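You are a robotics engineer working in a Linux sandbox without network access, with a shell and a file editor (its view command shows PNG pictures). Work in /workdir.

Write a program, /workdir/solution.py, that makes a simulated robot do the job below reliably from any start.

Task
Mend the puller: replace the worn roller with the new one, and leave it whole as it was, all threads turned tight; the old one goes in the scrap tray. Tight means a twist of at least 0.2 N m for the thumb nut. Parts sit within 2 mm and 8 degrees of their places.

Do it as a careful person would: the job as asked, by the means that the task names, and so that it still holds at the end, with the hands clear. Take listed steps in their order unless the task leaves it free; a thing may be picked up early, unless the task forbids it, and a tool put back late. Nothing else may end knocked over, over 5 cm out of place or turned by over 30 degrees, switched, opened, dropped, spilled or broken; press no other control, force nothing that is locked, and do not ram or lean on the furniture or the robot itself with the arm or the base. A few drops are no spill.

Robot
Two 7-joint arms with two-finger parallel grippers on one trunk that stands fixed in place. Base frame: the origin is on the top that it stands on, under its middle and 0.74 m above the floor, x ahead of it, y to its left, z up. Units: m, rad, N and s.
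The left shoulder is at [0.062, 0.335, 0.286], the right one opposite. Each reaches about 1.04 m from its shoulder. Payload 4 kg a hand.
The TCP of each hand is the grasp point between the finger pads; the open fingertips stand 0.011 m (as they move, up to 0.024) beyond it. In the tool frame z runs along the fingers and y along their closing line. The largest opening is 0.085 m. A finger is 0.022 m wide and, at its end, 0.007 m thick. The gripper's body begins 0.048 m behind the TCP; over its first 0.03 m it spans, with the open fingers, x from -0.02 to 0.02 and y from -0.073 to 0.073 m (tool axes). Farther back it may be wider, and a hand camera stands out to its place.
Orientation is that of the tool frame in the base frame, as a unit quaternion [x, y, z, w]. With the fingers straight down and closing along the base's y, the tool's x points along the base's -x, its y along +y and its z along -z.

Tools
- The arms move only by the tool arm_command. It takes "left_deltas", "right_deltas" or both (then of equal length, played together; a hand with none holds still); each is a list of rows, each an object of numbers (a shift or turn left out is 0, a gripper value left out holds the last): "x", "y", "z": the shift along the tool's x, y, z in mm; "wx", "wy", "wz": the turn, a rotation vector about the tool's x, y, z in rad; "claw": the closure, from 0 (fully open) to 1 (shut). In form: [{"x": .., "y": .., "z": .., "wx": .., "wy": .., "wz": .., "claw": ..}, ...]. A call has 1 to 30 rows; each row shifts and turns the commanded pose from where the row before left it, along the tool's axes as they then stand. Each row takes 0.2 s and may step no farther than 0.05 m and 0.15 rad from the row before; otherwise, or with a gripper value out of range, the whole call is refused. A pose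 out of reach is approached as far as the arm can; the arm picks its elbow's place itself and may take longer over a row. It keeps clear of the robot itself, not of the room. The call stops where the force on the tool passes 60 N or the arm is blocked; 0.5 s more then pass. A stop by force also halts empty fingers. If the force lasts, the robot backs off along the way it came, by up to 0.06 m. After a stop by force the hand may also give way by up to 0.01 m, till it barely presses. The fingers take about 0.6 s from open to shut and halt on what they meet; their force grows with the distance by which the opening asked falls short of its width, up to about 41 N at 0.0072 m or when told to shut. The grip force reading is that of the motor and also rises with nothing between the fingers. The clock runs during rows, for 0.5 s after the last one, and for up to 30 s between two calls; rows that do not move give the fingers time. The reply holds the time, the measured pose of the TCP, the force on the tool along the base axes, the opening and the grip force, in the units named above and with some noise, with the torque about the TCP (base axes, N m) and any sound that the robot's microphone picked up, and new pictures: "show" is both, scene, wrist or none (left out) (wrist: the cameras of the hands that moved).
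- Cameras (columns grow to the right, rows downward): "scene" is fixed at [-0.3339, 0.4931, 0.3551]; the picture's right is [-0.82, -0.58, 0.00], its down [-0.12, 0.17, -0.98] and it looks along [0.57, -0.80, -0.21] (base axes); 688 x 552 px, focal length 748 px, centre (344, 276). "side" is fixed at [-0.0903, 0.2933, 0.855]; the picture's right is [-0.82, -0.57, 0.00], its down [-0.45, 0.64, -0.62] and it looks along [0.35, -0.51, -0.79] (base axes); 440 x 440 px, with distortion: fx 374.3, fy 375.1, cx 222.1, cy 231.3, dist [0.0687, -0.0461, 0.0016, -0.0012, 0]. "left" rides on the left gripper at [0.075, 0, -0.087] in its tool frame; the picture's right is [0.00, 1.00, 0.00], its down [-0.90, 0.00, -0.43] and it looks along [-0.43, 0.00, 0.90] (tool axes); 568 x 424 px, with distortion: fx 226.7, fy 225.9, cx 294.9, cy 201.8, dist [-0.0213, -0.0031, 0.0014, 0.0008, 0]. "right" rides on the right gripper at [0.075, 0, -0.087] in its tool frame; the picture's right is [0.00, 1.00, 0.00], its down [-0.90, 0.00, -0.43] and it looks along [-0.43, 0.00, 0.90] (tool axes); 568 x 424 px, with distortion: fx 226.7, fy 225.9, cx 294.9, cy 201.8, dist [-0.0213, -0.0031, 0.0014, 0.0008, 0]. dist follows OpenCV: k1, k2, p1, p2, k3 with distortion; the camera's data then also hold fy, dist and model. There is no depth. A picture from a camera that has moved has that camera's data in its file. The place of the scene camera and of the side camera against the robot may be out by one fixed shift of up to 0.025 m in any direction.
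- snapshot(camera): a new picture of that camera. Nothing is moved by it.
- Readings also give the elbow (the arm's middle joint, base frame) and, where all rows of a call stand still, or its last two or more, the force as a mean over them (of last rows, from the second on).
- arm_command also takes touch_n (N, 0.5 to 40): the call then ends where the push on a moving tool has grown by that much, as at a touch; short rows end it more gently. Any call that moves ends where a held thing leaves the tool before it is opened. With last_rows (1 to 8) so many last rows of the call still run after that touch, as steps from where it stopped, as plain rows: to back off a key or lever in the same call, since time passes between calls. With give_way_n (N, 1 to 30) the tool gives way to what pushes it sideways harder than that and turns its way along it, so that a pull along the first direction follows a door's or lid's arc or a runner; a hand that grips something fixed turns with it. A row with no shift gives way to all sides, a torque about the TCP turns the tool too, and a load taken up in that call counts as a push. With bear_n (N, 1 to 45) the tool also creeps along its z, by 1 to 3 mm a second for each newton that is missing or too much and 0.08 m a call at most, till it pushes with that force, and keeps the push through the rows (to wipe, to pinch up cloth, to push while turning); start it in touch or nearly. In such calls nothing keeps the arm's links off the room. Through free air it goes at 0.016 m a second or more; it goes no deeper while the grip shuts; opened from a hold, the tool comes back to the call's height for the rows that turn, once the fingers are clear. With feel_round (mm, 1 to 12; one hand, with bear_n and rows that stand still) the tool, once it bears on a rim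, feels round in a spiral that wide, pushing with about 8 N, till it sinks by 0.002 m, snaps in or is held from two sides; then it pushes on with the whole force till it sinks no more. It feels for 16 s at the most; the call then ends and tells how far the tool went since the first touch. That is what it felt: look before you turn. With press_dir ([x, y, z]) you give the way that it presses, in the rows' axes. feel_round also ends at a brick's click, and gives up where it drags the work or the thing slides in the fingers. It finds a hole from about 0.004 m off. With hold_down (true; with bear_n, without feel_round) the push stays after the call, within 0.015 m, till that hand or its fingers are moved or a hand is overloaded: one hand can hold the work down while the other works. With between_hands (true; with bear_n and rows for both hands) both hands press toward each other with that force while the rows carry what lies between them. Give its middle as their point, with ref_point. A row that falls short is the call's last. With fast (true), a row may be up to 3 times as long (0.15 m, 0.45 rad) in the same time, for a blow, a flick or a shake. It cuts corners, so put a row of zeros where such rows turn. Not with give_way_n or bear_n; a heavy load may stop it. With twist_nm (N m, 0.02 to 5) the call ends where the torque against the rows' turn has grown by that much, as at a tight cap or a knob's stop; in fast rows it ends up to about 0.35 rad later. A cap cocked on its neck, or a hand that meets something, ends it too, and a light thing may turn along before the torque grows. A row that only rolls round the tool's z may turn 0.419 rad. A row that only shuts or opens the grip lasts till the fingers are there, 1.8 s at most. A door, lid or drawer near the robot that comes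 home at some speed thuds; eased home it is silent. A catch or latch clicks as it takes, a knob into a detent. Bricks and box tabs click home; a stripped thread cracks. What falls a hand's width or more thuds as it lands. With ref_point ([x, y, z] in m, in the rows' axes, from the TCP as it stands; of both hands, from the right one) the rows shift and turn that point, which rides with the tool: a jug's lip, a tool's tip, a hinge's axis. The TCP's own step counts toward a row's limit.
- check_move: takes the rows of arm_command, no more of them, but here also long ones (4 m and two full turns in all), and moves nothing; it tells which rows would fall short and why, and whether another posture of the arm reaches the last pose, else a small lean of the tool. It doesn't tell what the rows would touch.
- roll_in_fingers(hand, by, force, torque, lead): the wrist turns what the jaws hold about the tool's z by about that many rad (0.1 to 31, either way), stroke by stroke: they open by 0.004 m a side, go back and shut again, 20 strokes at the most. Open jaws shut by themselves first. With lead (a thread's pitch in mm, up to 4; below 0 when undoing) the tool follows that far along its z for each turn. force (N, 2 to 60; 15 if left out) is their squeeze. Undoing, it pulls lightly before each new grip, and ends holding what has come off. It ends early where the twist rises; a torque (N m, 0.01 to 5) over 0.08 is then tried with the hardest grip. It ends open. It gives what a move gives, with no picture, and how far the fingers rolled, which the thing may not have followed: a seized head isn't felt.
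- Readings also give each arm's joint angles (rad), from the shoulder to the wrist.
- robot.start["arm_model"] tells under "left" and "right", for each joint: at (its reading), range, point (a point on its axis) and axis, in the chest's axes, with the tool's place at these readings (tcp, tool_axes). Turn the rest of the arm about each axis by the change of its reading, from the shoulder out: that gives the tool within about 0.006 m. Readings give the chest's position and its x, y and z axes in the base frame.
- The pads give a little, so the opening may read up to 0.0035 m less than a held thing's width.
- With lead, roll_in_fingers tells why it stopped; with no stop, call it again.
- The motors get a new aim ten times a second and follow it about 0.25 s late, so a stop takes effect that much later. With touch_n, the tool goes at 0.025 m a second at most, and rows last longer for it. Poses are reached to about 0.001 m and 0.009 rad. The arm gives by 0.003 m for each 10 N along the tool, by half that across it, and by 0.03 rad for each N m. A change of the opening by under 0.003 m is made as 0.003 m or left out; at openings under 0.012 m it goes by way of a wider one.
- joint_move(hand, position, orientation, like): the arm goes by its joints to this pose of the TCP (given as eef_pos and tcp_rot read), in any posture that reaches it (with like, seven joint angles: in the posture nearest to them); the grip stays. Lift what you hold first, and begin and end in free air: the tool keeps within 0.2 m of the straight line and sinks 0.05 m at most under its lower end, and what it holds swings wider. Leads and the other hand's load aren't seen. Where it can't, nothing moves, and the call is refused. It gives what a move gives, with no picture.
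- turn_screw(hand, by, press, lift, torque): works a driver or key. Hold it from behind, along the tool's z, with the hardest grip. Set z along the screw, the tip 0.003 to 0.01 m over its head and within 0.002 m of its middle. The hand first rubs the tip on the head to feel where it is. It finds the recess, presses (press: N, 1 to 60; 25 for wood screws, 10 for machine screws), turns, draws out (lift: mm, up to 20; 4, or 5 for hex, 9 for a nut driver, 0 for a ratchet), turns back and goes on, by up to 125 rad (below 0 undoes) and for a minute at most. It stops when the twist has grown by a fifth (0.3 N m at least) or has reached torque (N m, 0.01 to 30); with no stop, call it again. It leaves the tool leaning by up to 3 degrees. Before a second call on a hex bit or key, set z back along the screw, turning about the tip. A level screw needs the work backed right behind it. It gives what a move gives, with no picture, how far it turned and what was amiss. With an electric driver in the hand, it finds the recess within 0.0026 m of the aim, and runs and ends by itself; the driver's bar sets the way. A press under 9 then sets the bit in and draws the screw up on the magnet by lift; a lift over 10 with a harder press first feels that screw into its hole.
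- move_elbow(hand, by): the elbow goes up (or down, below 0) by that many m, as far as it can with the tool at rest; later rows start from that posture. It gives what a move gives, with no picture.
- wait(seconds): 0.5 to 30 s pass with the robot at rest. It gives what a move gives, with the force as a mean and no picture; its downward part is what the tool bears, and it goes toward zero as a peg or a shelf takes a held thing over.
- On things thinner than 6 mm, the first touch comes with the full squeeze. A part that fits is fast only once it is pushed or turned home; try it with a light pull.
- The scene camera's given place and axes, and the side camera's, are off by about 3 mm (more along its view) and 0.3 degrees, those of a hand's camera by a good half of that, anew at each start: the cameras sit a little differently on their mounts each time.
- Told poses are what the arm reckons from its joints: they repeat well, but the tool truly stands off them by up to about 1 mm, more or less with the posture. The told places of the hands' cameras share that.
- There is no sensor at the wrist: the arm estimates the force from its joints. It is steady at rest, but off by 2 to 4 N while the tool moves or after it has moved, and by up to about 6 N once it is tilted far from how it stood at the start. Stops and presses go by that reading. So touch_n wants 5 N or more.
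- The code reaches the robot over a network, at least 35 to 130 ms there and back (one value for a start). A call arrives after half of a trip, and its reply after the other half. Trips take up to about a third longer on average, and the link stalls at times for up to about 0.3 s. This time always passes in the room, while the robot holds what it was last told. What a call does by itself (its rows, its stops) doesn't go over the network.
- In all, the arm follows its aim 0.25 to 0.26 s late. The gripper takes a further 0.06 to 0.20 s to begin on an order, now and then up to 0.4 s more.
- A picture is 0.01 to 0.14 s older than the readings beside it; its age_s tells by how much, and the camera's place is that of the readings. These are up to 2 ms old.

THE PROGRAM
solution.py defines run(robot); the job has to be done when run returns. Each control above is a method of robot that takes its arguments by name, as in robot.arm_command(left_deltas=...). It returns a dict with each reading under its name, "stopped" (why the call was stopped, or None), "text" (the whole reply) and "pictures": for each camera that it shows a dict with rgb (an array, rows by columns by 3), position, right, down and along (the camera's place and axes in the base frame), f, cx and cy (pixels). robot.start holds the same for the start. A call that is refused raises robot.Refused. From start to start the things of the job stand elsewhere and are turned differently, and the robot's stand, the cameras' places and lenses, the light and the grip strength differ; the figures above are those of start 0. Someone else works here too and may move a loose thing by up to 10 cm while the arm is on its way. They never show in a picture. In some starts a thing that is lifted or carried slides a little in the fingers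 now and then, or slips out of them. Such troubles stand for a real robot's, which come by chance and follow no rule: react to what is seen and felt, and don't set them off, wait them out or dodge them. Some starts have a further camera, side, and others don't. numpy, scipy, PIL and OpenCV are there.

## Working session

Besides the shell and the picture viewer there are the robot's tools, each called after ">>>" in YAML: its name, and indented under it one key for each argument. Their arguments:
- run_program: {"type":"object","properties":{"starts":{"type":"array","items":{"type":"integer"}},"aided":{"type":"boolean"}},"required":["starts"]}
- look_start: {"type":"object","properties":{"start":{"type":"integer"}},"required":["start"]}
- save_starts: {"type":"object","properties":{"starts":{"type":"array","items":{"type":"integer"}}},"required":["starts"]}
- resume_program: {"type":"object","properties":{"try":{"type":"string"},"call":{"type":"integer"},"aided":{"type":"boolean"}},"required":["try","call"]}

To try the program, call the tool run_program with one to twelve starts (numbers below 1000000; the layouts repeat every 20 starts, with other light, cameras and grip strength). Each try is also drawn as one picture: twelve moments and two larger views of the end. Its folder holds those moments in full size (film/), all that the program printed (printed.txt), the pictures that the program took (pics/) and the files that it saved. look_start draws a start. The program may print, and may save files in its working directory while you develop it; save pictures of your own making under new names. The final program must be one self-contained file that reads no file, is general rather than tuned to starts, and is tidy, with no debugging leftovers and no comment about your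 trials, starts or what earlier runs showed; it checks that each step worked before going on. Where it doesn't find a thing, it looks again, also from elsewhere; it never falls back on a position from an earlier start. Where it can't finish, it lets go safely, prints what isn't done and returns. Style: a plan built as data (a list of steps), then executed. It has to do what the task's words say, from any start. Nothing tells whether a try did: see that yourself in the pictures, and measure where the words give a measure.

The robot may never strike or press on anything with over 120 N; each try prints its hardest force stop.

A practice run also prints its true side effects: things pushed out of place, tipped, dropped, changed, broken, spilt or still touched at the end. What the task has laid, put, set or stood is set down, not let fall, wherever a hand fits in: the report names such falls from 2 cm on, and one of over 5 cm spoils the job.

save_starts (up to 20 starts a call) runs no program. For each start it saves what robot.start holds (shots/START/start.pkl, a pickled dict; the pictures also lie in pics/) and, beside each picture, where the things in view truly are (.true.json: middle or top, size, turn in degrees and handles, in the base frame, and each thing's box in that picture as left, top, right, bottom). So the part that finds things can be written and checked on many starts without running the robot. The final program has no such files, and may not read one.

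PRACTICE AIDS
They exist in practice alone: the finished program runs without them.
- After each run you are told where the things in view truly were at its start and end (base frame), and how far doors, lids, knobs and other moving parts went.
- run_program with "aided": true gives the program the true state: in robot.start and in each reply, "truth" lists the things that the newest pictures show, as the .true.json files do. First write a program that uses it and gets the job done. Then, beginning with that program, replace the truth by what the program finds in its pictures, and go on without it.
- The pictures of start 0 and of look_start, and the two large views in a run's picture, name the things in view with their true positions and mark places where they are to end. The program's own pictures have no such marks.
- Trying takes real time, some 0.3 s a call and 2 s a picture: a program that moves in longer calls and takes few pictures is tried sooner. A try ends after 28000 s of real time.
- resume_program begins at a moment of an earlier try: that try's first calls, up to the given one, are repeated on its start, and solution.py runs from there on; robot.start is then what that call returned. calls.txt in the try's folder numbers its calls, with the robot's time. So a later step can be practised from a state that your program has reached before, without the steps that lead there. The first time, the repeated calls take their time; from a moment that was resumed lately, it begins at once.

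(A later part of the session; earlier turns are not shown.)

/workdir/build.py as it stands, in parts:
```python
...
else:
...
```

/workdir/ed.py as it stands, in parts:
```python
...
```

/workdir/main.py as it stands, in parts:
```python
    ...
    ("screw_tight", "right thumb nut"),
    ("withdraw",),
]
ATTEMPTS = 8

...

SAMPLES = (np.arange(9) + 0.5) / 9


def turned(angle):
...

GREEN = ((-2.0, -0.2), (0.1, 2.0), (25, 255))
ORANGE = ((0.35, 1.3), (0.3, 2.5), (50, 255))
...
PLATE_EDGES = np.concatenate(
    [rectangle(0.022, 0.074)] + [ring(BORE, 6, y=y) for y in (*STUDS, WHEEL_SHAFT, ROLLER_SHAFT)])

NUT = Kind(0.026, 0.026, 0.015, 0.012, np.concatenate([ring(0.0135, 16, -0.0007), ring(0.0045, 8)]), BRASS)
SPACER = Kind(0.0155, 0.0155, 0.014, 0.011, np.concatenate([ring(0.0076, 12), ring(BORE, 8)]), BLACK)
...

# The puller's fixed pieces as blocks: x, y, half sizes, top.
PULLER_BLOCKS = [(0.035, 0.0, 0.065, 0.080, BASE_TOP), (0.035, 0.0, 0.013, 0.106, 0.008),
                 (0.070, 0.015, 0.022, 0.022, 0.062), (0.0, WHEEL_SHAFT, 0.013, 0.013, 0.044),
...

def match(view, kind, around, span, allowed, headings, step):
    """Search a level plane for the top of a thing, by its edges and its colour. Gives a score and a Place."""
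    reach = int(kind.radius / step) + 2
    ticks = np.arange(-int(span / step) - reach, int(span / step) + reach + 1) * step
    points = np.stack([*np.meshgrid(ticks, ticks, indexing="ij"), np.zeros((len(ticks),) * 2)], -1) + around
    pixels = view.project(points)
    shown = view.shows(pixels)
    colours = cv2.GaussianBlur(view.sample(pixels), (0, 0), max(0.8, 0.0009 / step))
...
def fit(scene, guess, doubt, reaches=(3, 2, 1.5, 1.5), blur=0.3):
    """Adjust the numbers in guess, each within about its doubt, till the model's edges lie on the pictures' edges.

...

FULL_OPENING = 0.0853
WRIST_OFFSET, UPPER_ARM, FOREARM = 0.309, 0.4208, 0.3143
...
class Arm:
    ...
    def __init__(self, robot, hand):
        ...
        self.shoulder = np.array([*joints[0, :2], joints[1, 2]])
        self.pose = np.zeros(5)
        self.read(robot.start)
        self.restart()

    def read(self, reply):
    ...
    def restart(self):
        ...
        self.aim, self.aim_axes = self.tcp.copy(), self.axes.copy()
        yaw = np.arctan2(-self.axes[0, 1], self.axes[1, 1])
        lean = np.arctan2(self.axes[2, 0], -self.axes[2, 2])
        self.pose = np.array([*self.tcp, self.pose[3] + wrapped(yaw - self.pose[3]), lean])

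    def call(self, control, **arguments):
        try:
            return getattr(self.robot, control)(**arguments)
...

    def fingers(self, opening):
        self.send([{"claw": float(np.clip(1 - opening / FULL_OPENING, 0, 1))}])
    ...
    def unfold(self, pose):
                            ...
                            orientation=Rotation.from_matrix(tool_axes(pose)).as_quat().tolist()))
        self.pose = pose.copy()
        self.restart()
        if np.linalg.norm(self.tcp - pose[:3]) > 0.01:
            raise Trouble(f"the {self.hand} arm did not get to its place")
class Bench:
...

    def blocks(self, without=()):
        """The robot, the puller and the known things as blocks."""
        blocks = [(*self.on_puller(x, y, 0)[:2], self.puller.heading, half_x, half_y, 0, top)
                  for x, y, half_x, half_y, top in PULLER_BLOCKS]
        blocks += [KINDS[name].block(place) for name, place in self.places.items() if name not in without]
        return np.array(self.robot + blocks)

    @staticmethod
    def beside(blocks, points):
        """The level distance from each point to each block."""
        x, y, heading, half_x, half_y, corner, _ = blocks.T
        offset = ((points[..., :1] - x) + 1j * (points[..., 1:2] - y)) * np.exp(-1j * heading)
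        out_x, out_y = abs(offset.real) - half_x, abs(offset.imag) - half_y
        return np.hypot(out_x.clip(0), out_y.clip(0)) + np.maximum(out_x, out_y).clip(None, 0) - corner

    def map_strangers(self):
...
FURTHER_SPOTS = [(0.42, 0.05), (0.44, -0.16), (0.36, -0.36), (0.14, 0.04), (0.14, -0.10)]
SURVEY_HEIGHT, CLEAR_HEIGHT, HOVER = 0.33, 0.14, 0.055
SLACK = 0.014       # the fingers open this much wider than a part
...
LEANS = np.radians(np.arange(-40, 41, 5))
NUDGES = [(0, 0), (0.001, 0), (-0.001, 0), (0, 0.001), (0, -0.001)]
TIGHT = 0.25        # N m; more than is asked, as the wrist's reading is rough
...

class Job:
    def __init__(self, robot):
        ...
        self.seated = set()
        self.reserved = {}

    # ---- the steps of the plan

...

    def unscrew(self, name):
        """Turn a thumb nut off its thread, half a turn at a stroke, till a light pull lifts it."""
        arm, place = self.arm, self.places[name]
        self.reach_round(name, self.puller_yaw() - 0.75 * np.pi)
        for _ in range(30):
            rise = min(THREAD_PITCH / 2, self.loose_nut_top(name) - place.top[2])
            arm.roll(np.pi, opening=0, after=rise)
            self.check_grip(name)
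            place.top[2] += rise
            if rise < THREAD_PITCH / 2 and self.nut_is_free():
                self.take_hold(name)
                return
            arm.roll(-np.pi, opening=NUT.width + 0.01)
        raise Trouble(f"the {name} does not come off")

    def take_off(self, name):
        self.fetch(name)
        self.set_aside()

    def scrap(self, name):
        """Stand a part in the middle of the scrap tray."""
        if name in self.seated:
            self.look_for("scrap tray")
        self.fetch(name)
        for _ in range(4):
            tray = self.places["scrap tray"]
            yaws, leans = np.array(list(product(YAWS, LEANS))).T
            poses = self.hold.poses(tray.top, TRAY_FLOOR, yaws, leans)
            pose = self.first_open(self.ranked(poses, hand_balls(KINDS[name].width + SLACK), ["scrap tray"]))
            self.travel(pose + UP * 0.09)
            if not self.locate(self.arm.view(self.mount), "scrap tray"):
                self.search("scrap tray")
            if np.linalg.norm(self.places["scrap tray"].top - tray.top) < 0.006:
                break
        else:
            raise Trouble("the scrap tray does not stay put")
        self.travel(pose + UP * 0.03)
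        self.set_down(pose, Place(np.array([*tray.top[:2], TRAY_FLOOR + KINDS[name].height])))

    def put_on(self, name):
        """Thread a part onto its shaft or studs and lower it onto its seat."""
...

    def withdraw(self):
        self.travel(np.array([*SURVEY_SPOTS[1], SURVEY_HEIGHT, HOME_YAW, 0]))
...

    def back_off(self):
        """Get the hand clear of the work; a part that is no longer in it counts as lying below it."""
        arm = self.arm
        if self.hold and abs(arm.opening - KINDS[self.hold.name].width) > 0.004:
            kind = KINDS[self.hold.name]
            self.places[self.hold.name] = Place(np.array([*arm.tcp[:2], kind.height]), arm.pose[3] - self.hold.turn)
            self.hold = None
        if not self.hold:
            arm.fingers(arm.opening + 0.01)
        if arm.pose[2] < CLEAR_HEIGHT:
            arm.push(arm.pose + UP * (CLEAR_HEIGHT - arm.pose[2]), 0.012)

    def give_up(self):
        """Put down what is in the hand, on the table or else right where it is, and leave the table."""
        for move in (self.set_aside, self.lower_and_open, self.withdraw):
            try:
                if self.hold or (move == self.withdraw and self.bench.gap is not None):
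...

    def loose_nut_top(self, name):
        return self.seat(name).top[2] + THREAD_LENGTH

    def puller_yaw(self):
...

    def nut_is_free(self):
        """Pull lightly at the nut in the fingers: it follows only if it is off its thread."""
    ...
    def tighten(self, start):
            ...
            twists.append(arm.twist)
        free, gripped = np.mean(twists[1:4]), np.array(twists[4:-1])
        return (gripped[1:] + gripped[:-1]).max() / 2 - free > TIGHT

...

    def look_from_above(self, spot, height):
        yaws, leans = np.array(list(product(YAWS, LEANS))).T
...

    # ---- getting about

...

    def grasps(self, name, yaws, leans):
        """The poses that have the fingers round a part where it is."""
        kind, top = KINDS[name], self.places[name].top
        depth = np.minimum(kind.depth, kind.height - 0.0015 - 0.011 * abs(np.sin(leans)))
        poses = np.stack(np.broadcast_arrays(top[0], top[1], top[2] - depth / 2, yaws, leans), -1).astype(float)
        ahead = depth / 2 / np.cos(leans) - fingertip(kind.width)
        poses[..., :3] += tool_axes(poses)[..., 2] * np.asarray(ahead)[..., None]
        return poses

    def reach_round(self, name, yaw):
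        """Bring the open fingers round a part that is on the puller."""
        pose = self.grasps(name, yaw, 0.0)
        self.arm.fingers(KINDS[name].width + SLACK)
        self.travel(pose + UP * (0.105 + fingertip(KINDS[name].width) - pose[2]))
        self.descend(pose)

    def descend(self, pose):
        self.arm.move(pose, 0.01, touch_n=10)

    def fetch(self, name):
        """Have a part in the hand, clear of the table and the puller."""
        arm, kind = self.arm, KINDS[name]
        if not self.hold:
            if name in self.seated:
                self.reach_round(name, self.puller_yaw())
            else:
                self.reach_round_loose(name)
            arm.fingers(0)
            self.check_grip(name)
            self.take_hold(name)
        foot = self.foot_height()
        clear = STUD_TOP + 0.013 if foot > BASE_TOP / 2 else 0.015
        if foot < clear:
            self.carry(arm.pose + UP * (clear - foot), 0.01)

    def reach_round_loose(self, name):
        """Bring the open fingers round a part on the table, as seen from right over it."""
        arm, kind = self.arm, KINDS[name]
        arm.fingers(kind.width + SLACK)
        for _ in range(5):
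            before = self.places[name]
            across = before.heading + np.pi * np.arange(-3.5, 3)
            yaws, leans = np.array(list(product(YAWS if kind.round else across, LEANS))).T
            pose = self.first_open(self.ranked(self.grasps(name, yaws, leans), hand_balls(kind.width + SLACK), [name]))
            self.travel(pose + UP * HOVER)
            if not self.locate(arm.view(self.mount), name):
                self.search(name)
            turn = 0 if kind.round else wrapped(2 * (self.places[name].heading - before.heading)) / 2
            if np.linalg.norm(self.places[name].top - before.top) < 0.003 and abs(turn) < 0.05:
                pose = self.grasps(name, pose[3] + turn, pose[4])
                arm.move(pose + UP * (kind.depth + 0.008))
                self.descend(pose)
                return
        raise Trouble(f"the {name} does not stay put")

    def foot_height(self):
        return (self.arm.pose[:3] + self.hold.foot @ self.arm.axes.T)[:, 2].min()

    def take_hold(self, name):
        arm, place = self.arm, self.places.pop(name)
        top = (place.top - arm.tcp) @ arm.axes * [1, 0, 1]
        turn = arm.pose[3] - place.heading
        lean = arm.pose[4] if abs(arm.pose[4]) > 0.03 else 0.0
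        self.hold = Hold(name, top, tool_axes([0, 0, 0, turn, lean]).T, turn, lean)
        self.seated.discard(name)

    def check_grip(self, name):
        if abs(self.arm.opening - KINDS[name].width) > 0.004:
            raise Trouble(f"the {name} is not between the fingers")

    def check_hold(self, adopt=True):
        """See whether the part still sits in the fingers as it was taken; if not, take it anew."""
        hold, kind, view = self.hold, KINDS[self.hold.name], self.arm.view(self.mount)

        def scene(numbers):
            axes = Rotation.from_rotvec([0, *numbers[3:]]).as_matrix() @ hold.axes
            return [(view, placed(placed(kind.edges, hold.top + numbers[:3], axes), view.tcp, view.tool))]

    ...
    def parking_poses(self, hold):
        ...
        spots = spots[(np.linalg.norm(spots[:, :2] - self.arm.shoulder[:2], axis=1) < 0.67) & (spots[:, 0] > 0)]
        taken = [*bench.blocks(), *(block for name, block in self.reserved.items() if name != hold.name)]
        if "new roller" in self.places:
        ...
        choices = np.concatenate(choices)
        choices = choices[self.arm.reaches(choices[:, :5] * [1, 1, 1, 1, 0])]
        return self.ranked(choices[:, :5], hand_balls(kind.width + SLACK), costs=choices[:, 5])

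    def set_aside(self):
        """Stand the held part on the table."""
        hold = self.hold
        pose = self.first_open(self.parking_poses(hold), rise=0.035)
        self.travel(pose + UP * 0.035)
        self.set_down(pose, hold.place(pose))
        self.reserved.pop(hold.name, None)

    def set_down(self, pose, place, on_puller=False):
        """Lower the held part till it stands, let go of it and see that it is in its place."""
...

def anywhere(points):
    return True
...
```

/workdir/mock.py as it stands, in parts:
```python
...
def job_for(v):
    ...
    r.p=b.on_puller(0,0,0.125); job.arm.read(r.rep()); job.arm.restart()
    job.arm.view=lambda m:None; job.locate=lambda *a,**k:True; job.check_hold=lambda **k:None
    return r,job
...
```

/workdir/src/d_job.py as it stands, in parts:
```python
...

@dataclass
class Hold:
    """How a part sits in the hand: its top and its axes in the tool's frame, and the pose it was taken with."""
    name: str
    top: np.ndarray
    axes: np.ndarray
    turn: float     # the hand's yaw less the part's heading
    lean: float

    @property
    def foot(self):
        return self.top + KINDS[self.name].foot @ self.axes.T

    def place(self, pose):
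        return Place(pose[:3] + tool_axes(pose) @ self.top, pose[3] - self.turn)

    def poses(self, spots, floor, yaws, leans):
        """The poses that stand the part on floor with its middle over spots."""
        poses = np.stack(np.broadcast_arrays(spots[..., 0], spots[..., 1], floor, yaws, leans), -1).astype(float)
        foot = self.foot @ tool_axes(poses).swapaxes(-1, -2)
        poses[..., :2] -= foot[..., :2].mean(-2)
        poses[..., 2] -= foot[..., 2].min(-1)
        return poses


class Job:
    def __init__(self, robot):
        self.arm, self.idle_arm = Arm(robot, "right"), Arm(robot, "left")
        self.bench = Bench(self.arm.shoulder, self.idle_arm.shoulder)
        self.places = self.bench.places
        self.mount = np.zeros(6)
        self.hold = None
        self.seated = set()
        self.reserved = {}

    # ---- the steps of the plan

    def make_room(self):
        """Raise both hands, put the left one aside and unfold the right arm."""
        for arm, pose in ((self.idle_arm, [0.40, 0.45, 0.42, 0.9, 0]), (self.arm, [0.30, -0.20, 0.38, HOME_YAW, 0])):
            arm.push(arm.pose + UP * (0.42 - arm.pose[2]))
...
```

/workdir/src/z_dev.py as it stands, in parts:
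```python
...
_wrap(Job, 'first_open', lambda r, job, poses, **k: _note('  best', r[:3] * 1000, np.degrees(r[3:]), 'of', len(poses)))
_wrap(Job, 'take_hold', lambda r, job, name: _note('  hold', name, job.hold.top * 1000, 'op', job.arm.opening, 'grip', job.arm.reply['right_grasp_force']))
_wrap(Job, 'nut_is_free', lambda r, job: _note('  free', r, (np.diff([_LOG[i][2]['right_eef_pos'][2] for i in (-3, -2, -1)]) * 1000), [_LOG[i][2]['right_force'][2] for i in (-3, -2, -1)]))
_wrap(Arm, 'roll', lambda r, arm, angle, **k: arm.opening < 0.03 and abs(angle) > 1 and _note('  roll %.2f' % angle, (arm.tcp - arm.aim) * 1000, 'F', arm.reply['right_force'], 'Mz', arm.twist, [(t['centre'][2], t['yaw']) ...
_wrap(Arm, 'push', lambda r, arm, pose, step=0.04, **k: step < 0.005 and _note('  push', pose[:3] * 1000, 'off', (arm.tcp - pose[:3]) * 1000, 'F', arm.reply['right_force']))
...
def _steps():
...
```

```bash
cd /workdir; cp -r src src_014; python3 - <<'E'
from ed import *
# ---------------- shapes
between(A,"@dataclass\nclass Kind:","GREEN = (",'''@dataclass
class Place:
    """Where a thing is: the point over its middle at its greatest height, its heading, and its tilt about its y."""
    top: np.ndarray
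    heading: float = 0.0
    tilt: float = 0.0

    @property
    def axes(self):
        return Rotation.from_euler("ZY", [self.heading, self.tilt]).as_matrix()


@dataclass
class Kind:
    """What a thing looks like. Its own frame has its origin in the middle of its top face."""
    width: float
    length: float
    height: float
    depth: float        # how far the fingertips reach down its sides
    edges: np.ndarray   # the edges of its top face
    tint: tuple         # ranges of log(red / green), log(green / blue) and brightness
    blur: float = 0.3   # in pixels; teeth make a soft outline
    hub: tuple = None   # radius and height of a narrower foot

    @property
    def round(self):
        return self.width == self.length

    @property
    def radius(self):
        return np.linalg.norm(self.edges[..., 0, :2], axis=-1).max()

    @property
    def face(self):
        """Lines on its top face, between the outline and the bore."""
        if self.round:
            return np.concatenate([ring(share * self.width, 3) for share in (0.28, 0.35, 0.42)])
        return np.concatenate([rectangle(self.width / 2 - gap, self.length / 2 - gap) for gap in (0.003, 0.012)])

    @property
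    def hull(self):
        """Points on its outline, at the top and at the foot."""
        outline = ring(self.width / 2, 16) if self.round else rectangle(self.width / 2, self.length / 2, corner=0)
        return np.concatenate([outline[:, 4, 0], outline[:, 4, 0] - [0, 0, self.height]])

    def tall(self, tilt):
        return self.width if tilt == LYING else self.height

    def origin(self, place):
        return place.top - [0, 0, self.tall(place.tilt) / 2] + place.axes[:, 2] * self.height / 2

    def edges_from(self, eye):
        """The edges of a round part that show from a point in its own frame."""
        step = self.hub[1] - self.height if self.hub else -self.height
        cylinders, edges = [(self.radius, 0.0, step)], []
        if eye[2] > 0:
            edges.append(self.edges[np.linalg.norm(self.edges[:, 4, 0, :2], axis=1) < 0.7 * self.radius])
        elif eye[2] < -self.height:
            edges.append(ring(BORE, 8, -self.height))
        if self.hub and eye[2] < step:
            cylinders.append((self.hub[0], step, -self.height))
        for radius, upper, lower in cylinders:
            for z, faces_eye in ((upper, upper == 0 and eye[2] > 0), (lower, eye[2] < lower)):
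                rim = ring(radius, 16, z)
                edges.append(rim[faces_eye | (rim[:, 4, 1] @ eye > radius)])
            if np.hypot(*eye[:2]) > 2 * radius:
                for side in (-1, 1):
                    normal = turned(np.arctan2(eye[1], eye[0]) + side * np.arccos(radius / np.hypot(*eye[:2])))[:, 0]
                    pieces = round((upper - lower) / 0.004)
                    z = lower + (np.arange(pieces)[:, None] + SAMPLES) / pieces * (upper - lower)
                    points = normal * radius + z[..., None] * [0, 0, 1]
                    edges.append(np.stack([points, np.broadcast_to(normal, points.shape)], -2))
        return np.concatenate(edges)

    def block(self, place, margin=0.0):
        """It as a block with rounded corners: x, y, heading, half sizes, corner radius, top."""
        sizes = (0, 0, self.width / 2 + margin) if self.round else (self.width / 2, self.length / 2, margin)
        return (*place.top[:2], place.heading, *sizes, place.top[2])


''')
sub(A,"SAMPLES = (np.arange(9) + 0.5) / 9\n","SAMPLES = (np.arange(9) + 0.5) / 9\nLYING, UPSIDE_DOWN = np.pi / 2, np.pi\n")
sub(A,"NUT = Kind(0.026, 0.026, 0.015, 0.012, np.concatenate([ring(0.0135, 16, -0.0007), ring(0.0045, 8)]), BRASS)",
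"NUT_EDGES = np.concatenate([ring(0.0135, 16, -0.0007), ring(0.0045, 8)])\n\nNUT = Kind(0.026, 0.026, 0.015, 0.012, NUT_EDGES, BRASS, hub=(0.008, 0.0045))")
sub(A,"for y in (*STUDS, WHEEL_SHAFT, ROLLER_SHAFT)])\n\n","for y in (*STUDS, WHEEL_SHAFT, ROLLER_SHAFT)])\n")
sub(A,"# The puller's fixed pieces as blocks: x, y, half sizes, top.\n","# The puller's fixed pieces and the tray as blocks: x, y, half sizes, top.\n")
s=open('src/'+A).read()
s+='''TRAY_BLOCKS = [(0.0, 0.0, 0.045, 0.055, TRAY_FLOOR)] + [(x, 0.0, 0.002, 0.055, TRAY.height) for x in (-0.043, 0.043)]
TRAY_BLOCKS += [(0.0, y, 0.045, 0.002, TRAY.height) for y in (-0.053, 0.053)]
'''
open('src/'+A,'w').write(s)
sub(A,"ATTEMPTS = 8","ATTEMPTS = 10")
sub(A,'''    ("withdraw",),''','''    ("check_work",),
    ("withdraw",),''')
# ---------------- vision
between(B,"def match(","    reach = int(kind.radius",'''def grid(around, count, step, floor):
    """Points on a square round a place, raised by the height of the floor under each."""
    ticks = np.arange(-count, count + 1) * step
    points = np.stack([*np.meshgrid(ticks, ticks, indexing="ij"), np.zeros((len(ticks),) * 2)], -1) + around
    if floor:
        points[..., 2] += floor(points)
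    return points


def patches(view, kind, around, span, allowed, floor, hidden):
    """Places with a patch of a round part's colour and size, however it lies, best first: a score and a point each.

    hidden holds the corners of things whose share of the picture is left out.
    """
    step, size = 0.001, np.sqrt(kind.width * (kind.width + kind.height) / 2)
    points = grid(around * [1, 1, 0] + [0, 0, (kind.width + kind.height) / 4], int(span / step), step, floor)
    pixels = view.project(points)
    mask = tinted(cv2.GaussianBlur(view.rgb, (0, 0), 0.7), kind.tint).astype(np.float32)
    for corners in map(view.project, hidden):
        if view.shows(corners).any():
            cv2.fillConvexPoly(mask, cv2.convexHull(corners[(corners != -9).all(1)].astype(np.int32)), 0.0)
    tint = cv2.remap(mask, pixels.astype(np.float32), None, cv2.INTER_LINEAR) * view.shows(pixels)
    near, wide = (cv2.GaussianBlur(tint, (0, 0), share * size / step) for share in (0.3, 0.7))
    score = 2.2 * (near - wide) * allowed(points)
    peaks = (score == ndimage.maximum_filter(score, int(size / step))) & (score > 0.45)
    return sorted(zip(score[peaks], points[peaks]), key=lambda patch: -patch[0])


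def match(view, kind, around, span, allowed, headings, step, floor=None):
    """Search for the top of an upright thing, by its edges and its colour. Gives a score and a Place."""
''')
sub(B,"""    ticks = np.arange(-int(span / step) - reach, int(span / step) + reach + 1) * step
    points = np.stack([*np.meshgrid(ticks, ticks, indexing="ij"), np.zeros((len(ticks),) * 2)], -1) + around
    pixels = view.project(points)
    shown""","""    points = grid(around, int(span / step) + reach, step, floor)
    pixels = view.project(points)
    shown""")
s=open('src/'+B).read()
s+='''

def posture(views, kind, foot):
    """How a round part stands or lies on the point foot, by its edges in some views: the share met and a Place."""
    def trial(place):
        for reaches in ((5, 3), (2, 1.5)):
            shapes = [kind.edges_from((view.eye - kind.origin(place)) @ place.axes) for view in views]

            def at(numbers):
                return Place(np.array([*numbers[:2], place.top[2]]), numbers[2], place.tilt)

            def scene(numbers):
                there = at(numbers)
                return [(view, placed(edges, kind.origin(there), there.axes)) for view, edges in zip(views, shapes)]

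            doubt = [0.003, 0.003, 0.3 if place.tilt == LYING else 1e-6]
            numbers, share = fit(scene, [*place.top[:2], place.heading], doubt, reaches, kind.blur)
            place = at(numbers)
        return share, place

    ways = [(0.0, 0.0)] + [(heading, LYING) for heading in np.arange(0, 6.2 if kind.hub else 3.1, np.pi / 6)]
    ways += [(0.0, UPSIDE_DOWN)] if kind.hub else []
    results = [trial(Place(foot + [0, 0, kind.tall(tilt)], heading, tilt)) for heading, tilt in ways]
    return max(results, key=lambda result: result[0])
'''
open('src/'+B,'w').write(s)
# ---------------- arm
sub(C,"""        self.pose = np.zeros(5)
        self.read(robot.start)""","""        self.read(robot.start)""")
between(C,"        yaw = np.arctan2(-self.axes[0, 1]","    def call(",'''        yaw = np.arctan2(-self.axes[0, 1], self.axes[1, 1])
        self.pose = np.array([*self.tcp, yaw, np.arctan2(self.axes[2, 0], -self.axes[2, 2])])
        _, last_joint = self.wrist(self.pose)
        self.pose[3] += wrapped(last_joint) - last_joint

''')
sub(C,"""        self.pose = pose.copy()
        self.restart()
        if np.linalg""","""        self.restart()
        if np.linalg""")
sub(C,"""    def fingers(self, opening):""",'''    def feel_round(self):
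        """Bear down on what is held and feel round till it sinks."""
        self.send([{"x": 0.0}] * 3, bear_n=12, feel_round=2)
        self.restart()

    def fingers(self, opening):''')
between(C,"    def blocks(self, without=()):","    @staticmethod",'''    def blocks(self, without=()):
        """The robot, the puller and the known things as blocks."""
        blocks = [KINDS[name].block(place) for name, place in self.places.items() if name in PARTS.keys() - without]
        for place, pieces in ((self.puller, PULLER_BLOCKS), (self.places["scrap tray"], TRAY_BLOCKS)):
            blocks += [(*(place.top + place.axes @ [x, y, 0])[:2], place.heading, half_x, half_y, 0, top)
                       for x, y, half_x, half_y, top in pieces]
        return np.array(self.robot + blocks)

    def floor(self, points):
        """The height of the broad known thing under each point, or of the table."""
        blocks = self.blocks()[len(self.robot):]
        blocks = blocks[blocks[:, 3:5].min(1) > 0.02]
        return ((self.beside(blocks, points) < 0.002) * blocks[:, 6]).max(-1)

''')
E
grep -n "foot" src/d_job.py
```

```text
25:    def foot(self):
26:        return self.top + KINDS[self.name].foot @ self.axes.T
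34:        foot = self.foot @ tool_axes(poses).swapaxes(-1, -2)
35:        poses[..., :2] -= foot[..., :2].mean(-2)
36:        poses[..., 2] -= foot[..., 2].min(-1)
232:        self.arm.push(self.arm.pose - UP * self.foot_height(), 0.004, touch_n=8)
250:        """The pose that has the held part over its seat with its foot at the height of floor."""
337:            balls = np.vstack([balls, np.pad(self.hold.foot, ((0, 0), (0, 1)))])
424:        foot = self.foot_height()
425:        clear = STUD_TOP + 0.013 if foot > BASE_TOP / 2 else 0.015
426:        if foot < clear:
427:            self.carry(arm.pose + UP * (clear - foot), 0.01)
449:    def foot_height(self):
450:        return (self.arm.pose[:3] + self.hold.foot @ self.arm.axes.T)[:, 2].min()
494:            outline = spots[:, None] + kind.foot @ turned(yaw - hold.turn).T
```

```bash
cd /workdir; python3 - <<'E'
from ed import *
between(C,"    def blocks(self, without=()):","    @staticmethod",'''    def blocks(self, without=()):
        """The robot, the puller and the known things as blocks."""
        blocks = list(self.robot) + pieces_as_blocks(PULLER_BLOCKS, self.puller)
        for name, place in self.places.items():
            if name not in without:
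                blocks += [KINDS[name].block(place)] if name in PARTS else pieces_as_blocks(TRAY_BLOCKS, place)
        return np.array(blocks)

    def floor(self, points, without=()):
        """The height of the broad known thing under each point, or of the table."""
        blocks = self.blocks(without)
        blocks = blocks[(blocks[:, 3:5].min(1) > 0.02) & (blocks[:, 6] < STUD_TOP)]
        return ((self.beside(blocks, points) < 0.002) * blocks[:, 6]).max(-1)

''')
s=open('src/'+A).read()
s+='''

def pieces_as_blocks(pieces, place):
    return [(*(place.top + turned(place.heading) @ [x, y, 0])[:2], place.heading, half_x, half_y, 0, top)
            for x, y, half_x, half_y, top in pieces]
'''
open('src/'+A,'w').write(s)
sub(B,"""    tint = cv2.remap(mask,""","""    mask[int(view.project(view.tcp + view.tool @ [0.013, 0, 0.025])[1]):] = 0
    tint = cv2.remap(mask,""")
sub(B,"hidden holds the corners of things whose share of the picture is left out.","The rows that show the hand are left out, and so are the things whose corners hidden holds.")

sub(D,"""SURVEY_HEIGHT, CLEAR_HEIGHT""","""SEARCH_STEPS = [(0, 0, 0.22), (0, -0.17, 0.24), (0, 0.17, 0.24), (-0.1, 0, 0.2), (0.1, 0, 0.2)]
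SURVEY_HEIGHT, CLEAR_HEIGHT""")
sub(D,"""NUDGES = ""","""TURN_UP = np.radians([45, -35])     # going from one of these leans to the other turns a fallen part up
NUDGES = """)
between(D,"@dataclass\nclass Hold:","class Job:",'''@dataclass
class Hold:
    """How a part sits in the hand: its origin and its axes in the tool's frame, and how to set it down."""
    name: str
    origin: np.ndarray
    axes: np.ndarray
    turn: float             # the hand's yaw less the part's heading
    lean: float
    fallen: bool = False
    early: float = 0.0      # how far above the table it was last stopped

    @property
    def hull(self):
        return self.origin + KINDS[self.name].hull @ self.axes.T

    def place(self, pose, floor=0.0):
        middle = pose[:3] + tool_axes(pose) @ self.hull.mean(0)
        top = np.array([*middle[:2], floor + KINDS[self.name].height])
        return Place(top, pose[3] - self.turn, LYING if self.fallen else 0.0)

    def poses(self, spots, floor, yaws, leans):
        """The poses that stand the part on floor with its middle over spots."""
        poses = np.stack(np.broadcast_arrays(spots[..., 0], spots[..., 1], floor, yaws, leans), -1).astype(float)
        hull = self.hull @ tool_axes(poses).swapaxes(-1, -2)
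        poses[..., :2] -= hull[..., :2].mean(-2)
        poses[..., 2] -= hull[..., 2].min(-1)
        return poses


''')
between(D,"    def unscrew(self, name):","    def withdraw(self):",'''    def unscrew(self, name):
        """Turn a thumb nut off its thread, half a turn at a stroke, till a light pull lifts it."""
        if name not in self.seated:
            return
        arm, place = self.arm, self.places[name]
        self.reach_round(name, self.puller_yaw() - 0.75 * np.pi)
        for _ in range(30):
            rise = min(THREAD_PITCH / 2, self.resting_place(name).top[2] - place.top[2])
            arm.roll(np.pi, opening=0, after=rise)
            self.check_grip(name)
            place.top[2] += rise
            if rise < THREAD_PITCH / 2 and self.nut_is_free():
                self.take_hold(name)
                return
            arm.roll(-np.pi, opening=NUT.width + 0.01)
        raise Trouble(f"the {name} does not come off")

    def take_off(self, name):
        self.fetch(name)
        self.set_aside()

    def scrap(self, name):
        """Stand a part in the middle of the scrap tray."""
        if name in self.seated:
            self.look_for("scrap tray")
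        self.fetch(name)
        for _ in range(4):
            tray = self.places["scrap tray"]
            yaws, leans = np.array(list(product(YAWS, LEANS))).T
            poses = self.hold.poses(tray.top, TRAY_FLOOR, yaws, leans)
            pose = self.first_open(self.ranked(poses, hand_balls(KINDS[name].width + SLACK)))
            self.travel(pose + UP * 0.09)
            if not self.locate(self.arm.view(self.mount), "scrap tray"):
                self.search("scrap tray")
            if np.linalg.norm(self.places["scrap tray"].top - tray.top) < 0.006:
                break
        else:
            raise Trouble("the scrap tray does not stay put")
        self.travel(pose + UP * 0.03)
        self.set_down(pose, self.hold.place(pose, TRAY_FLOOR))

    def put_on(self, name):
        """Thread a part onto its shaft or studs and lower it onto its seat."""
        arm, kind, seat = self.arm, KINDS[name], self.resting_place(name)
        self.fetch(name)
        entry = SHAFT_TOP if PARTS[name][1] in (WHEEL_SHAFT, ROLLER_SHAFT) else STUD_TOP
        for nudge in NUDGES:
            self.travel(self.over_seat(seat, entry + 0.008))
            self.check_hold()
            shift = np.array([*nudge, 0, 0, 0])
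            self.carry(self.over_seat(seat, entry + 0.003) + shift, 0.004)
            arm.push(self.over_seat(seat, entry - 0.005) + shift, 0.002)
            self.check_grip(name)
            if arm.tcp[2] - arm.pose[2] < 0.0025:
                break
            arm.push(self.over_seat(seat, entry + 0.008) + shift, 0.004)
        else:
            self.regrip("does not go on")
        pose = self.over_seat(seat, seat.top[2] - kind.height)
        if not kind.round:
            pose[:2] = self.middle_of_play()
        for _ in range(4):
            if self.lower(pose) < 0.0025:
                break
            arm.feel_round()
        else:
            self.regrip("does not go down to its seat")
        self.let_go(seat)
        self.seated.add(name)

    def screw_tight(self, name):
        """Run a thumb nut down its thread, half a turn at a stroke, and tighten it."""
        if name not in self.seated:
            self.put_on(name)
        arm, place, seat = self.arm, self.places[name], self.seat(name)
        self.reach_round(name, self.puller_yaw() + 0.25 * np.pi)
        engaged = place.top[2] < self.resting_place(name).top[2]
        for _ in range(30):
            start, to_go = arm.pose.copy(), place.top[2] - seat.top[2]
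            press, fall, nearly = 0 if engaged else 0.002, min(THREAD_PITCH / 2, to_go), to_go < THREAD_PITCH
            resisted = arm.roll(-np.pi, opening=0, before=-press, after=press - fall, twist_nm=0.3 if nearly else 1)
            self.check_grip(name)
            engaged = engaged or not self.nut_is_free()
            place.top[2] -= fall * engaged
            if nearly and (resisted or to_go == fall) and self.tighten(start):
                self.let_go(seat, name)
                return
            arm.roll(start[3] - arm.pose[3], opening=NUT.width + 0.01)
            if resisted or nearly or not engaged:
                arm.move(start - UP * fall * engaged)
        raise Trouble(f"the {name} does not get tight")

    def check_work(self):
        """See that the worn roller is still in the tray and that the puller looks whole."""
        self.look_for("scrap tray")
        self.look_for("worn roller")
        if np.linalg.norm((self.places["worn roller"].top - self.places["scrap tray"].top)[:2]) > 0.04:
            self.scrap("worn roller")
        view, edges = self.look_from_above(self.bench.puller.top, CLEAR_HEIGHT), whole_puller_edges()
        _, share = fit(lambda shift: [(view, placed(edges, self.bench.puller.top + shift, self.bench.puller.axes))],
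                       np.zeros(3), [0.001] * 3)
        if share < 0.55:
            raise Trouble("the puller does not look whole")

''')
sub(D,'''        self.let_go(seat)
        self.seated.add(name)''','''        self.let_go(name, seat)
        self.seated.add(name)''')
sub(D,"self.let_go(seat, name)","self.let_go(name, seat)")
between(D,"    def back_off(self):","    def give_up(self):",'''    def back_off(self):
        """Get the hand clear of the work."""
        arm = self.arm
        if self.hold and not self.grips(self.hold.name):
            self.lose(self.hold.name)
        if not self.hold:
            arm.fingers(arm.opening + 0.01)
        if arm.pose[2] < CLEAR_HEIGHT:
            arm.push(arm.pose + UP * (CLEAR_HEIGHT - arm.pose[2]), 0.012)

    def lose(self, name):
        """Count a part as fallen somewhere below the hand; a fallen part is searched for before it is taken."""
        self.hold, self.places[name] = None, Place(self.arm.tcp * [1, 1, 0], tilt=LYING)
        self.seated.discard(name)

''')
sub(D,'''    def loose_nut_top(self, name):
        return self.seat(name).top[2] + THREAD_LENGTH
''','''    def resting_place(self, name):
        """Where a part comes to rest on the puller: on its seat, or for a nut on the start of the thread."""
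        place = self.seat(name)
        place.top[2] += THREAD_LENGTH * (KINDS[name] is NUT)
        return place
''')
sub(D,'''    def nut_is_free(self):''','''    def middle_of_play(self):
        """Feel how far a plate shifts each way on the thin ends of the studs, and go to the middle of that."""
        arm, pose = self.arm, self.arm.pose.copy()
        for axis in (0, 1):
            ends = []
            for shift in (0.002, -0.002):
                arm.push(pose + shift * np.eye(5)[axis], 0.002)
                ends.append(arm.tcp[axis])
            pose[axis] = np.mean(ends)
        arm.push(pose, 0.002)
        return pose[:2]

    def nut_is_free(self):''')
sub(D,'''        free, gripped = np.mean(twists[1:4]), np.array(twists[4:-1])
''','''        arm.roll(-0.5, rate=0.05)
        free, gripped = np.mean(twists[1:4]), np.array(twists[4:-1])
''')
between(D,"    def look_from_above(","    # ---- getting about",'''    def look_from_above(self, spot, height, yaws=YAWS):
        rises, yaws, leans = np.array(list(product((0, 0.035, 0.07), yaws, LEANS))).T
        poses = np.stack(np.broadcast_arrays(*spot[:2], height + rises, yaws, leans), -1)
        poses = self.ranked(poses, self.balls() + [0, 0, 0, 0.008], costs=5 * rises, rise=0)
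        self.travel(self.first_open(poses, rise=0))
        return self.arm.view(self.mount)

    def look_for(self, name):
        if not self.locate(self.look_from_above(self.places[name].top, CLEAR_HEIGHT), name):
            self.search(name)

    def search(self, name):
        """Look for a thing that is not where it was: there, round about, and then all over the table."""
        if name in PARTS and self.fell_onto_seat(name):
            return
        last, examined = self.places[name].top * [1, 1, 0], []
        for spot in [*last + SEARCH_STEPS, *((*spot, SURVEY_HEIGHT) for spot in SURVEY_SPOTS + FURTHER_SPOTS)]:
            try:
                view = self.look_from_above(spot, spot[2])
                for point in self.sightings(view, name, np.array([*spot[:2], 0]), 0.25)[:3]:
                    if all(np.linalg.norm(point.top - other.top) > 0.015 for other in examined):
                        examined.append(point)
                        if self.examine(name, point):
                            return
            except Trouble:
                self.back_off()
        raise Trouble(f"the {name} is nowhere to be seen")

    def fell_onto_seat(self, name):
        """Feel whether a part that was lost over its seat has fallen onto it."""
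        lost, seat = self.places[name], self.resting_place(name)
        if np.linalg.norm((lost.top - seat.top)[:2]) > 0.02:
            return False
        self.places[name] = seat
        try:
            self.reach_round(name, self.puller_yaw())
            self.arm.fingers(0)
            self.check_grip(name)
            self.seated.add(name)
        except Trouble:
            self.places[name] = lost
        self.back_off()
        return name in self.seated

    def sightings(self, view, name, around, span):
        """The places in a view that look like a thing and are not taken by another, best first."""
        kind, bench = KINDS[name], self.bench
        others = [(KINDS[other], place) for other, place in self.places.items() if other != name]
        alike = [(other, place) for other, place in others if other.tint == kind.tint]
        taken = np.array(bench.robot + [other.block(place) for other, place in alike])

        def allowed(points):
            return (bench.at(bench.gap, points) > -0.01) & (bench.beside(taken, points).min(-1) > 0)

        def floor(points):
            return bench.floor(points, [name])

        if kind.tumbles:
            hidden = [place.top + other.hull * 1.15 for other, place in alike]
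            return [Place(point) for point in patches(view, kind, around, span, allowed, floor, hidden)]
        step = 0.0012 if kind.round else 0.002
        score, place = match(view, kind, around + [0, 0, kind.height], span, allowed, headings_of(kind, step), step, floor)
        return [place] if score > 0.5 else []

    def examine(self, name, sighting):
        """Look closely at a sighting of a thing, from two sides if it may have tumbled. Tells whether it is there."""
        kind, lost, foot = KINDS[name], self.places[name], sighting.top * [1, 1, 0]
        height = self.bench.floor(foot, [name]) + 0.08
        if not kind.tumbles:
            self.places[name] = sighting
            if self.locate(self.look_from_above(foot, max(height, CLEAR_HEIGHT)), name):
                return True
            self.places[name] = lost
            return False
        views = [self.look_from_above(foot, height)]
        for seen in self.sightings(views[0], name, foot, 0.025)[:1]:
            views.append(self.look_from_above(seen.top, height, YAWS[abs(np.sin(YAWS - self.arm.pose[3])) > 0.8]))
            share, place = posture(views, kind, np.array([*seen.top[:2], self.bench.floor(seen.top, [name])]))
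            if share > 0.45:
                self.places[name] = place
                return True
        return False

''')
sub(D,"np.pad(self.hold.foot,","np.pad(self.hold.hull,")
between(D,"    def grasps(self, name, yaws, leans):","    def reach_round(self, name, yaw):",'''    def grasps(self, name, yaws, leans):
        """The poses that have the fingers round a part where it is."""
        kind, place = KINDS[name], self.places[name]
        depth = kind.tall(place.tilt) - 0.0015 - FINGER_WIDTH / 2 * abs(np.sin(leans))
        depth = np.minimum(depth, 0.028 if place.tilt else kind.depth)
        poses = np.stack(np.broadcast_arrays(*place.top[:2], place.top[2] - depth / 2, yaws, leans), -1).astype(float)
        ahead = depth / 2 / np.cos(leans) - fingertip(kind.width)
        poses[..., :3] += tool_axes(poses)[..., 2] * np.asarray(ahead)[..., None]
        return poses

    def turning_grasp(self, name, yaw, leans):
        """The pose round a fallen part at the first lean whose fingertips just clear the floor at both leans."""
        kind, place, tool = KINDS[name], self.places[name], tool_axes([0, 0, 0, yaw, leans[0]])
        hull = (kind.origin(place) + kind.hull @ place.axes.T) @ tool
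        ups = np.column_stack([np.sin(leans), -np.cos(leans)])
        x, z = np.linalg.solve(ups, (hull[:, ::2] @ ups.T).min(0) + 0.0015 + FINGER_WIDTH / 2 * abs(ups[:, 0]))
        return np.array([*tool @ [x, hull[:, 1].mean(), z - fingertip(kind.width)], yaw, leans[0]])

''')
between(D,"    def fetch(self, name):","    def reach_round_loose(",'''    def fetch(self, name):
        """Have a part upright in the upright hand, clear of the table and the puller."""
        for _ in range(6):
            if not self.hold:
                self.grasp(name)
            self.lift()
            if not self.hold.lean and not self.hold.fallen:
                return
            self.set_aside()
        raise Trouble(f"the {name} cannot be taken upright")

    def grasp(self, name):
        if self.places[name].tilt:
            self.search(name)
        if name in self.seated and KINDS[name] is NUT:
            self.unscrew(name)
            return
        if name in self.seated:
            self.reach_round(name, self.puller_yaw())
        elif self.places[name].tilt:
            self.reach_round_fallen(name)
        else:
            self.reach_round_loose(name)
        self.arm.fingers(0)
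        self.check_grip(name)
        self.take_hold(name)

    def lift(self):
        foot = self.foot_height()
        clear = STUD_TOP + 0.013 if foot > BASE_TOP / 2 else 0.03 if self.hold.fallen else 0.015
        if foot < clear:
            self.carry(self.arm.pose + UP * (clear - foot), 0.01)

    def reach_round_fallen(self, name):
        """Bring the open fingers round a fallen part: leaning so as to turn it up, or else just to move it."""
        kind, place = KINDS[name], self.places[name]
        yaws = YAWS if place.tilt == UPSIDE_DOWN else place.heading + np.pi * np.arange(-4, 3)
        turning = [self.turning_grasp(name, yaw, TURN_UP[::way]) for yaw, way in product(yaws, (1, -1))
                   if place.tilt == UPSIDE_DOWN or not kind.hub or way * np.cos(yaw - place.heading) > 0]
        moving = self.grasps(name, *np.array(list(product(yaws, LEANS[abs(LEANS) < 0.5]))).T)
        costs = np.r_[np.zeros(len(turning)), np.full(len(moving), 2.0)]
        self.arm.fingers(kind.width + SLACK)
        pose = self.first_open(self.ranked(np.vstack([turning, moving]), hand_balls(kind.width + SLACK), [name], costs))
        self.travel(pose + UP * HOVER)
        self.descend(pose)

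''')
between(D,"    def reach_round_loose(","    def check_hold(",'''    def reach_round_loose(self, name):
        """Bring the open fingers round a part that stands loose, as seen from right over it."""
        arm, kind = self.arm, KINDS[name]
        arm.fingers(kind.width + SLACK)
        for _ in range(5):
            before = self.places[name]
            across = before.heading + np.pi * np.arange(-3.5, 3)
            yaws, leans = np.array(list(product(YAWS if kind.round else across, LEANS))).T
            pose = self.first_open(self.ranked(self.grasps(name, yaws, leans), hand_balls(kind.width + SLACK), [name]))
            self.travel(pose + UP * HOVER)
            if not self.locate(arm.view(self.mount), name):
                self.lose(name)
                raise Trouble(f"the {name} is not where it was")
            turn = 0 if kind.round else wrapped(2 * (self.places[name].heading - before.heading)) / 2
            if np.linalg.norm(self.places[name].top - before.top) < 0.003 and abs(turn) < 0.05:
                pose = self.grasps(name, pose[3] + turn, pose[4])
                arm.move(pose + UP * (kind.depth + 0.008))
                self.descend(pose)
                return
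        raise Trouble(f"the {name} does not stay put")

    def foot_height(self):
        return (self.arm.pose[:3] + self.hold.hull @ self.arm.axes.T)[:, 2].min()

    def take_hold(self, name):
        arm, place = self.arm, self.places.pop(name)
        yaw, lean = arm.pose[3], arm.pose[4] if abs(arm.pose[4]) > 0.03 else 0.0
        origin = (KINDS[name].origin(place) - arm.tcp) @ arm.axes * [1, 0, 1]
        axes = tool_axes([0, 0, 0, yaw, lean]).T @ place.axes
        if place.tilt and abs(lean) > 0.5:
            lean = TURN_UP.sum() - lean
        self.hold = Hold(name, origin, axes, yaw - place.heading, lean, bool(place.tilt))
        self.seated.discard(name)

    def grips(self, name):
        return abs(self.arm.opening - KINDS[name].width) < 0.004

    def check_grip(self, name):
        if not self.grips(name):
            self.lose(name)
            raise Trouble(f"the {name} is not between the fingers")

''')
sub(D,"def check_hold(self, adopt=True):","def check_hold(self):")
sub(D,"hold.top + numbers[:3]","hold.origin + numbers[:3]")
sub(D,'''        self.fetch(name)
        self.set_aside()
        raise Trouble(f"the {name} {why}")''','''        self.lift()
        self.set_aside()
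        raise Trouble(f"the {name} {why}")''')
sub(D,"outline = spots[:, None] + kind.foot @ turned(yaw - hold.turn).T","outline = spots[:, None] + kind.hull[kind.hull[:, 2] == 0] @ turned(yaw - hold.turn).T")
sub(D,'''        choices = choices[self.arm.reaches(choices[:, :5] * [1, 1, 1, 1, 0])]
        return self.ranked(choices[:, :5], hand_balls(kind.width + SLACK), costs=choices[:, 5])
''','''        choices, balls = choices[self.arm.reaches(choices[:, :5] * [1, 1, 1, 1, 0])], hand_balls(kind.width + SLACK)
        for lean in TURN_UP if hold.fallen else ():
            leaning = choices[:, :5] * [1, 1, 1, 1, 0] + [0, 0, 0.005, 0, lean]
            choices[:, 5] += ~self.arm.reaches(leaning) | (bench.room(leaning, balls) < 0.008)
        return self.ranked(choices[:, :5], balls, costs=choices[:, 5])
''')
between(D,"    def set_down(self, pose, place, on_puller=False):","def anywhere(",'''    def lower(self, pose):
        """Lower the held part till it touches. Tells how far the hand is left above the pose."""
        self.arm.push(pose - UP * 0.001, 0.004, touch_n=10)
        self.check_grip(self.hold.name)
        return self.arm.tcp[2] - pose[2]

    def set_down(self, pose, place):
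        """Lower the held part till it stands, let go of it and see that it is in its place.

        A part that is stopped early meets something, unless it is stopped just as early in another place.
        """
        hold, early = self.hold, self.lower(pose)
        if early > 0.006 and abs(early - hold.early) > 0.003:
            hold.early = early
            self.blocked.append(KINDS[hold.name].block(place))
            raise Trouble(f"something is in the way of the {hold.name}")
        self.let_go(hold.name, place)
        if not hold.fallen and not self.locate(self.arm.view(self.mount), hold.name):
            self.lose(hold.name)
            raise Trouble(f"the {hold.name} does not stand where it was put")

    def let_go(self, name, place):
        self.hold, self.places[name] = None, place
        self.arm.fingers(KINDS[name].width + SLACK)
        self.arm.move(self.arm.pose + UP * HOVER, 0.02)


''')
sub(D,"        self.reserved = {}\n","        self.reserved = {}\n        self.blocked = []\n")
sub(D,"taken = [*bench.blocks(), *(block","taken = [*bench.blocks(), *self.blocked, *(block")
sub(D,'''        hold = self.hold
        pose = self.first_open(self.parking_poses(hold), rise=0.035)
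        self.travel(pose + UP * 0.035)
        self.set_down(pose, hold.place(pose))
        self.reserved.pop(hold.name, None)
''','''        pose = self.first_open(self.parking_poses(self.hold), rise=0.035)
        self.travel(pose + UP * 0.035)
        self.reserved.pop(self.hold.name, None)
        self.set_down(pose, self.hold.place(pose))
''')
sub(C,"FULL_OPENING = 0.0853","FULL_OPENING, FINGER_WIDTH = 0.0853, 0.022")
sub(A,'''    @property
    def radius(self):''','''    @property
    def tumbles(self):
        """Whether it may come to lie on its side and be found by its colour."""
        return self.round and self.tint != PALE

    @property
    def radius(self):''')
sub(B,"best first: a score and a point each.","best first.")
sub(B,"    return sorted(zip(score[peaks], points[peaks]), key=lambda patch: -patch[0])","    return points[peaks][np.argsort(-score[peaks])]")
sub(Z,"job.hold.top * 1000","job.hold.origin * 1000, 'lean %.0f' % np.degrees(job.hold.lean)")
sub(Z,"def _steps():","""_wrap(None, 'posture', lambda r, views, kind, foot: _note('   posture %.2f' % r[0], r[1].top * 1000, np.degrees([r[1].heading, r[1].tilt]), [(t['name'], t['centre'], t['yaw'], t['tilt']) for t in _JOB[0].arm.reply.get('truth') or [] if np.linalg.norm(t['centre'][:2] - foot[:2]) < 0.02]))
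_wrap(Job, 'sightings', lambda r, job, view, name, around, span: _note('  sightings', name, [p.top * 1000 for p in r[:4]]))
_wrap(Job, 'middle_of_play', lambda r, job: _note('  play', [np.array(l[2]['right_eef_pos'][:2]) * 1000 for l in _LOG[-6:]], r * 1000))
_wrap(Arm, 'feel_round', lambda r, arm: _note('  feel', arm.tcp * 1000))
def _steps():""")
sub(Z,"step < 0.005 and _note('  push'","step < 0.005 and 'touch_n' in k and _note('  push'")
E
sed -i 's/job.check_hold=lambda \*\*k:None/job.check_hold=lambda **k:None; job.middle_of_play=lambda: job.arm.pose[:2]/; s/in(.unscrew.,.screw_tight.,.check_puller.)/in("screw_tight","check_work")/' mock.py
sed -i 's/\.foot/.hull/' drawb.py
python3 build.py dev; timeout 550 python3 mock.py 0 5 15 16 11
```

```text
0 ok 4s choices [2329, 1733, 521, 427, 875, 510, 497, 417, 318, 1190] roller [[-90.0, 0.0], [-45.0, 10.0], [-90.0, -30.0], [-45.0, -30.0], [-15.0, 0.0]] zmax 0.16
5 ok 6s choices [6868, 4016, 2178, 2101, 5549, 2178, 2162, 2086, 1849, 3124] roller [[-90.0, 0.0], [-90.0, 0.0], [-105.0, 0.0]] zmax 0.16
15 ok 3s choices [695, 353, 223, 176, 351, 131, 127, 83, 27, 9] roller [[-90.0, 0.0], [-105.0, -5.0], [-105.0, -5.0], [-135.0, -5.0], [-105.0, 0.0]] zmax 0.16
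16 ok 3s choices [1718, 439, 319, 306, 949, 300, 281, 252, 131, 339] roller [[-90.0, 0.0], [-90.0, 0.0], [-15.0, 0.0]] zmax 0.19
11 ok 3s choices [3155, 1268, 975, 889, 2157, 915, 827, 710, 590, 984] roller [[-90.0, 0.0], [-30.0, 5.0], [-90.0, -20.0], [-90.0, -20.0], [-75.0, 0.0]] zmax 0.16
```

```bash
cd /workdir; cat > t_post.py <<'E'
from pic import *
import main as M, time
np.set_printoptions(suppress=True,precision=1,linewidth=200)
log=load('014_start58')['log']
mount=np.array([-0.5,0,2.5,2.1,-0.2,0.1])/1000
def V(n):
    rep=log[n-1][2]; p=dict(rep['pictures']['right']); p['rgb']=rgb(rep)
    return M.View(p,np.array(rep['right_eef_pos']),mount)
for n in [481,485,488,492,507,512,516,520,523,526,529,536]:
    v=V(n); t=time.time()
    print(n,[p*1000 for p in M.patches(v,M.NUT,v.tcp*[1,1,0],0.25,M.anywhere,None,[])[:4]],round(time.time()-t,2))
for ns in [(507,512),(492,),(507,),(512,)]:
    vs=[V(n) for n in ns]; p=M.patches(vs[0],M.NUT,vs[0].tcp*[1,1,0],0.03,M.anywhere,None,[])[0]; t=time.time()
    print(ns,M.posture(vs,M.NUT,p*[1,1,0]),time.time()-t)
E
python3 t_post.py
```

```text
481 [array([566.6, 125.5,  10.2]), array([502.6,  81.5,  10.2]), array([564.6, -22.5,  10.2]), array([489.6,   5.5,  10.2])] 0.06
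485 [array([583.2,  75.2,  10.2]), array([509.2,  55.2,  10.2]), array([194.2, 132.2,  10.2]), array([209.2, 140.2,  10.2])] 0.05
488 [array([ 583.5, -129.6,   10.2]), array([ 456.5, -206.6,   10.2]), array([ 456.5, -141.6,   10.2]), array([583.5,  22.4,  10.2])] 0.05
492 [array([ 198.9, -260. ,   10.2]), array([ 374.9, -390. ,   10.2])] 0.05
507 [array([386.5, 141.7,  10.2])] 0.05
512 [array([387.1, 145.2,  10.2])] 0.05
516 [array([386.7, 145. ,  10.2]), array([197.7, 115. ,  10.2])] 0.05
520 [array([481. , 380.6,  10.2])] 0.05
523 [array([387.3, 147.9,  10.2]), array([553.3,  84.9,  10.2]), array([191.3, 144.9,  10.2]), array([172.3, 140.9,  10.2])] 0.05
526 [array([388.3, 145.7,  10.2]), array([224.3, 111.7,  10.2])] 0.05
529 [array([385.9, 145.1,  10.2]), array([655.9, 291.1,  10.2]), array([654.9, 109.1,  10.2]), array([698.9,  78.1,  10.2])] 0.05
536 [array([459.4, 421.6,  10.2]), array([222.4, 446.6,  10.2]), array([457.4, 473.6,  10.2]), array([451.4, 374.6,  10.2])] 0.06
(507, 512) (0.6346129179000854, Place(top=array([0.4, 0.1, 0. ]), heading=np.float64(1.636717024149716), tilt=1.5707963267948966)) 0.5294895172119141
(492,) (0.7471389174461365, Place(top=array([ 0.2, -0.3,  0. ]), heading=np.float64(1.119240999430057), tilt=1.5707963267948966)) 0.2287919521331787
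(507,) (0.7445034384727478, Place(top=array([0.4, 0.1, 0. ]), heading=np.float64(1.6502202485784554), tilt=1.5707963267948966)) 0.2212204933166504
(512,) (0.596733033657074, Place(top=array([0.4, 0.1, 0. ]), heading=np.float64(4.736477591607985), tilt=1.5707963267948966)) 0.2244429588317871
```

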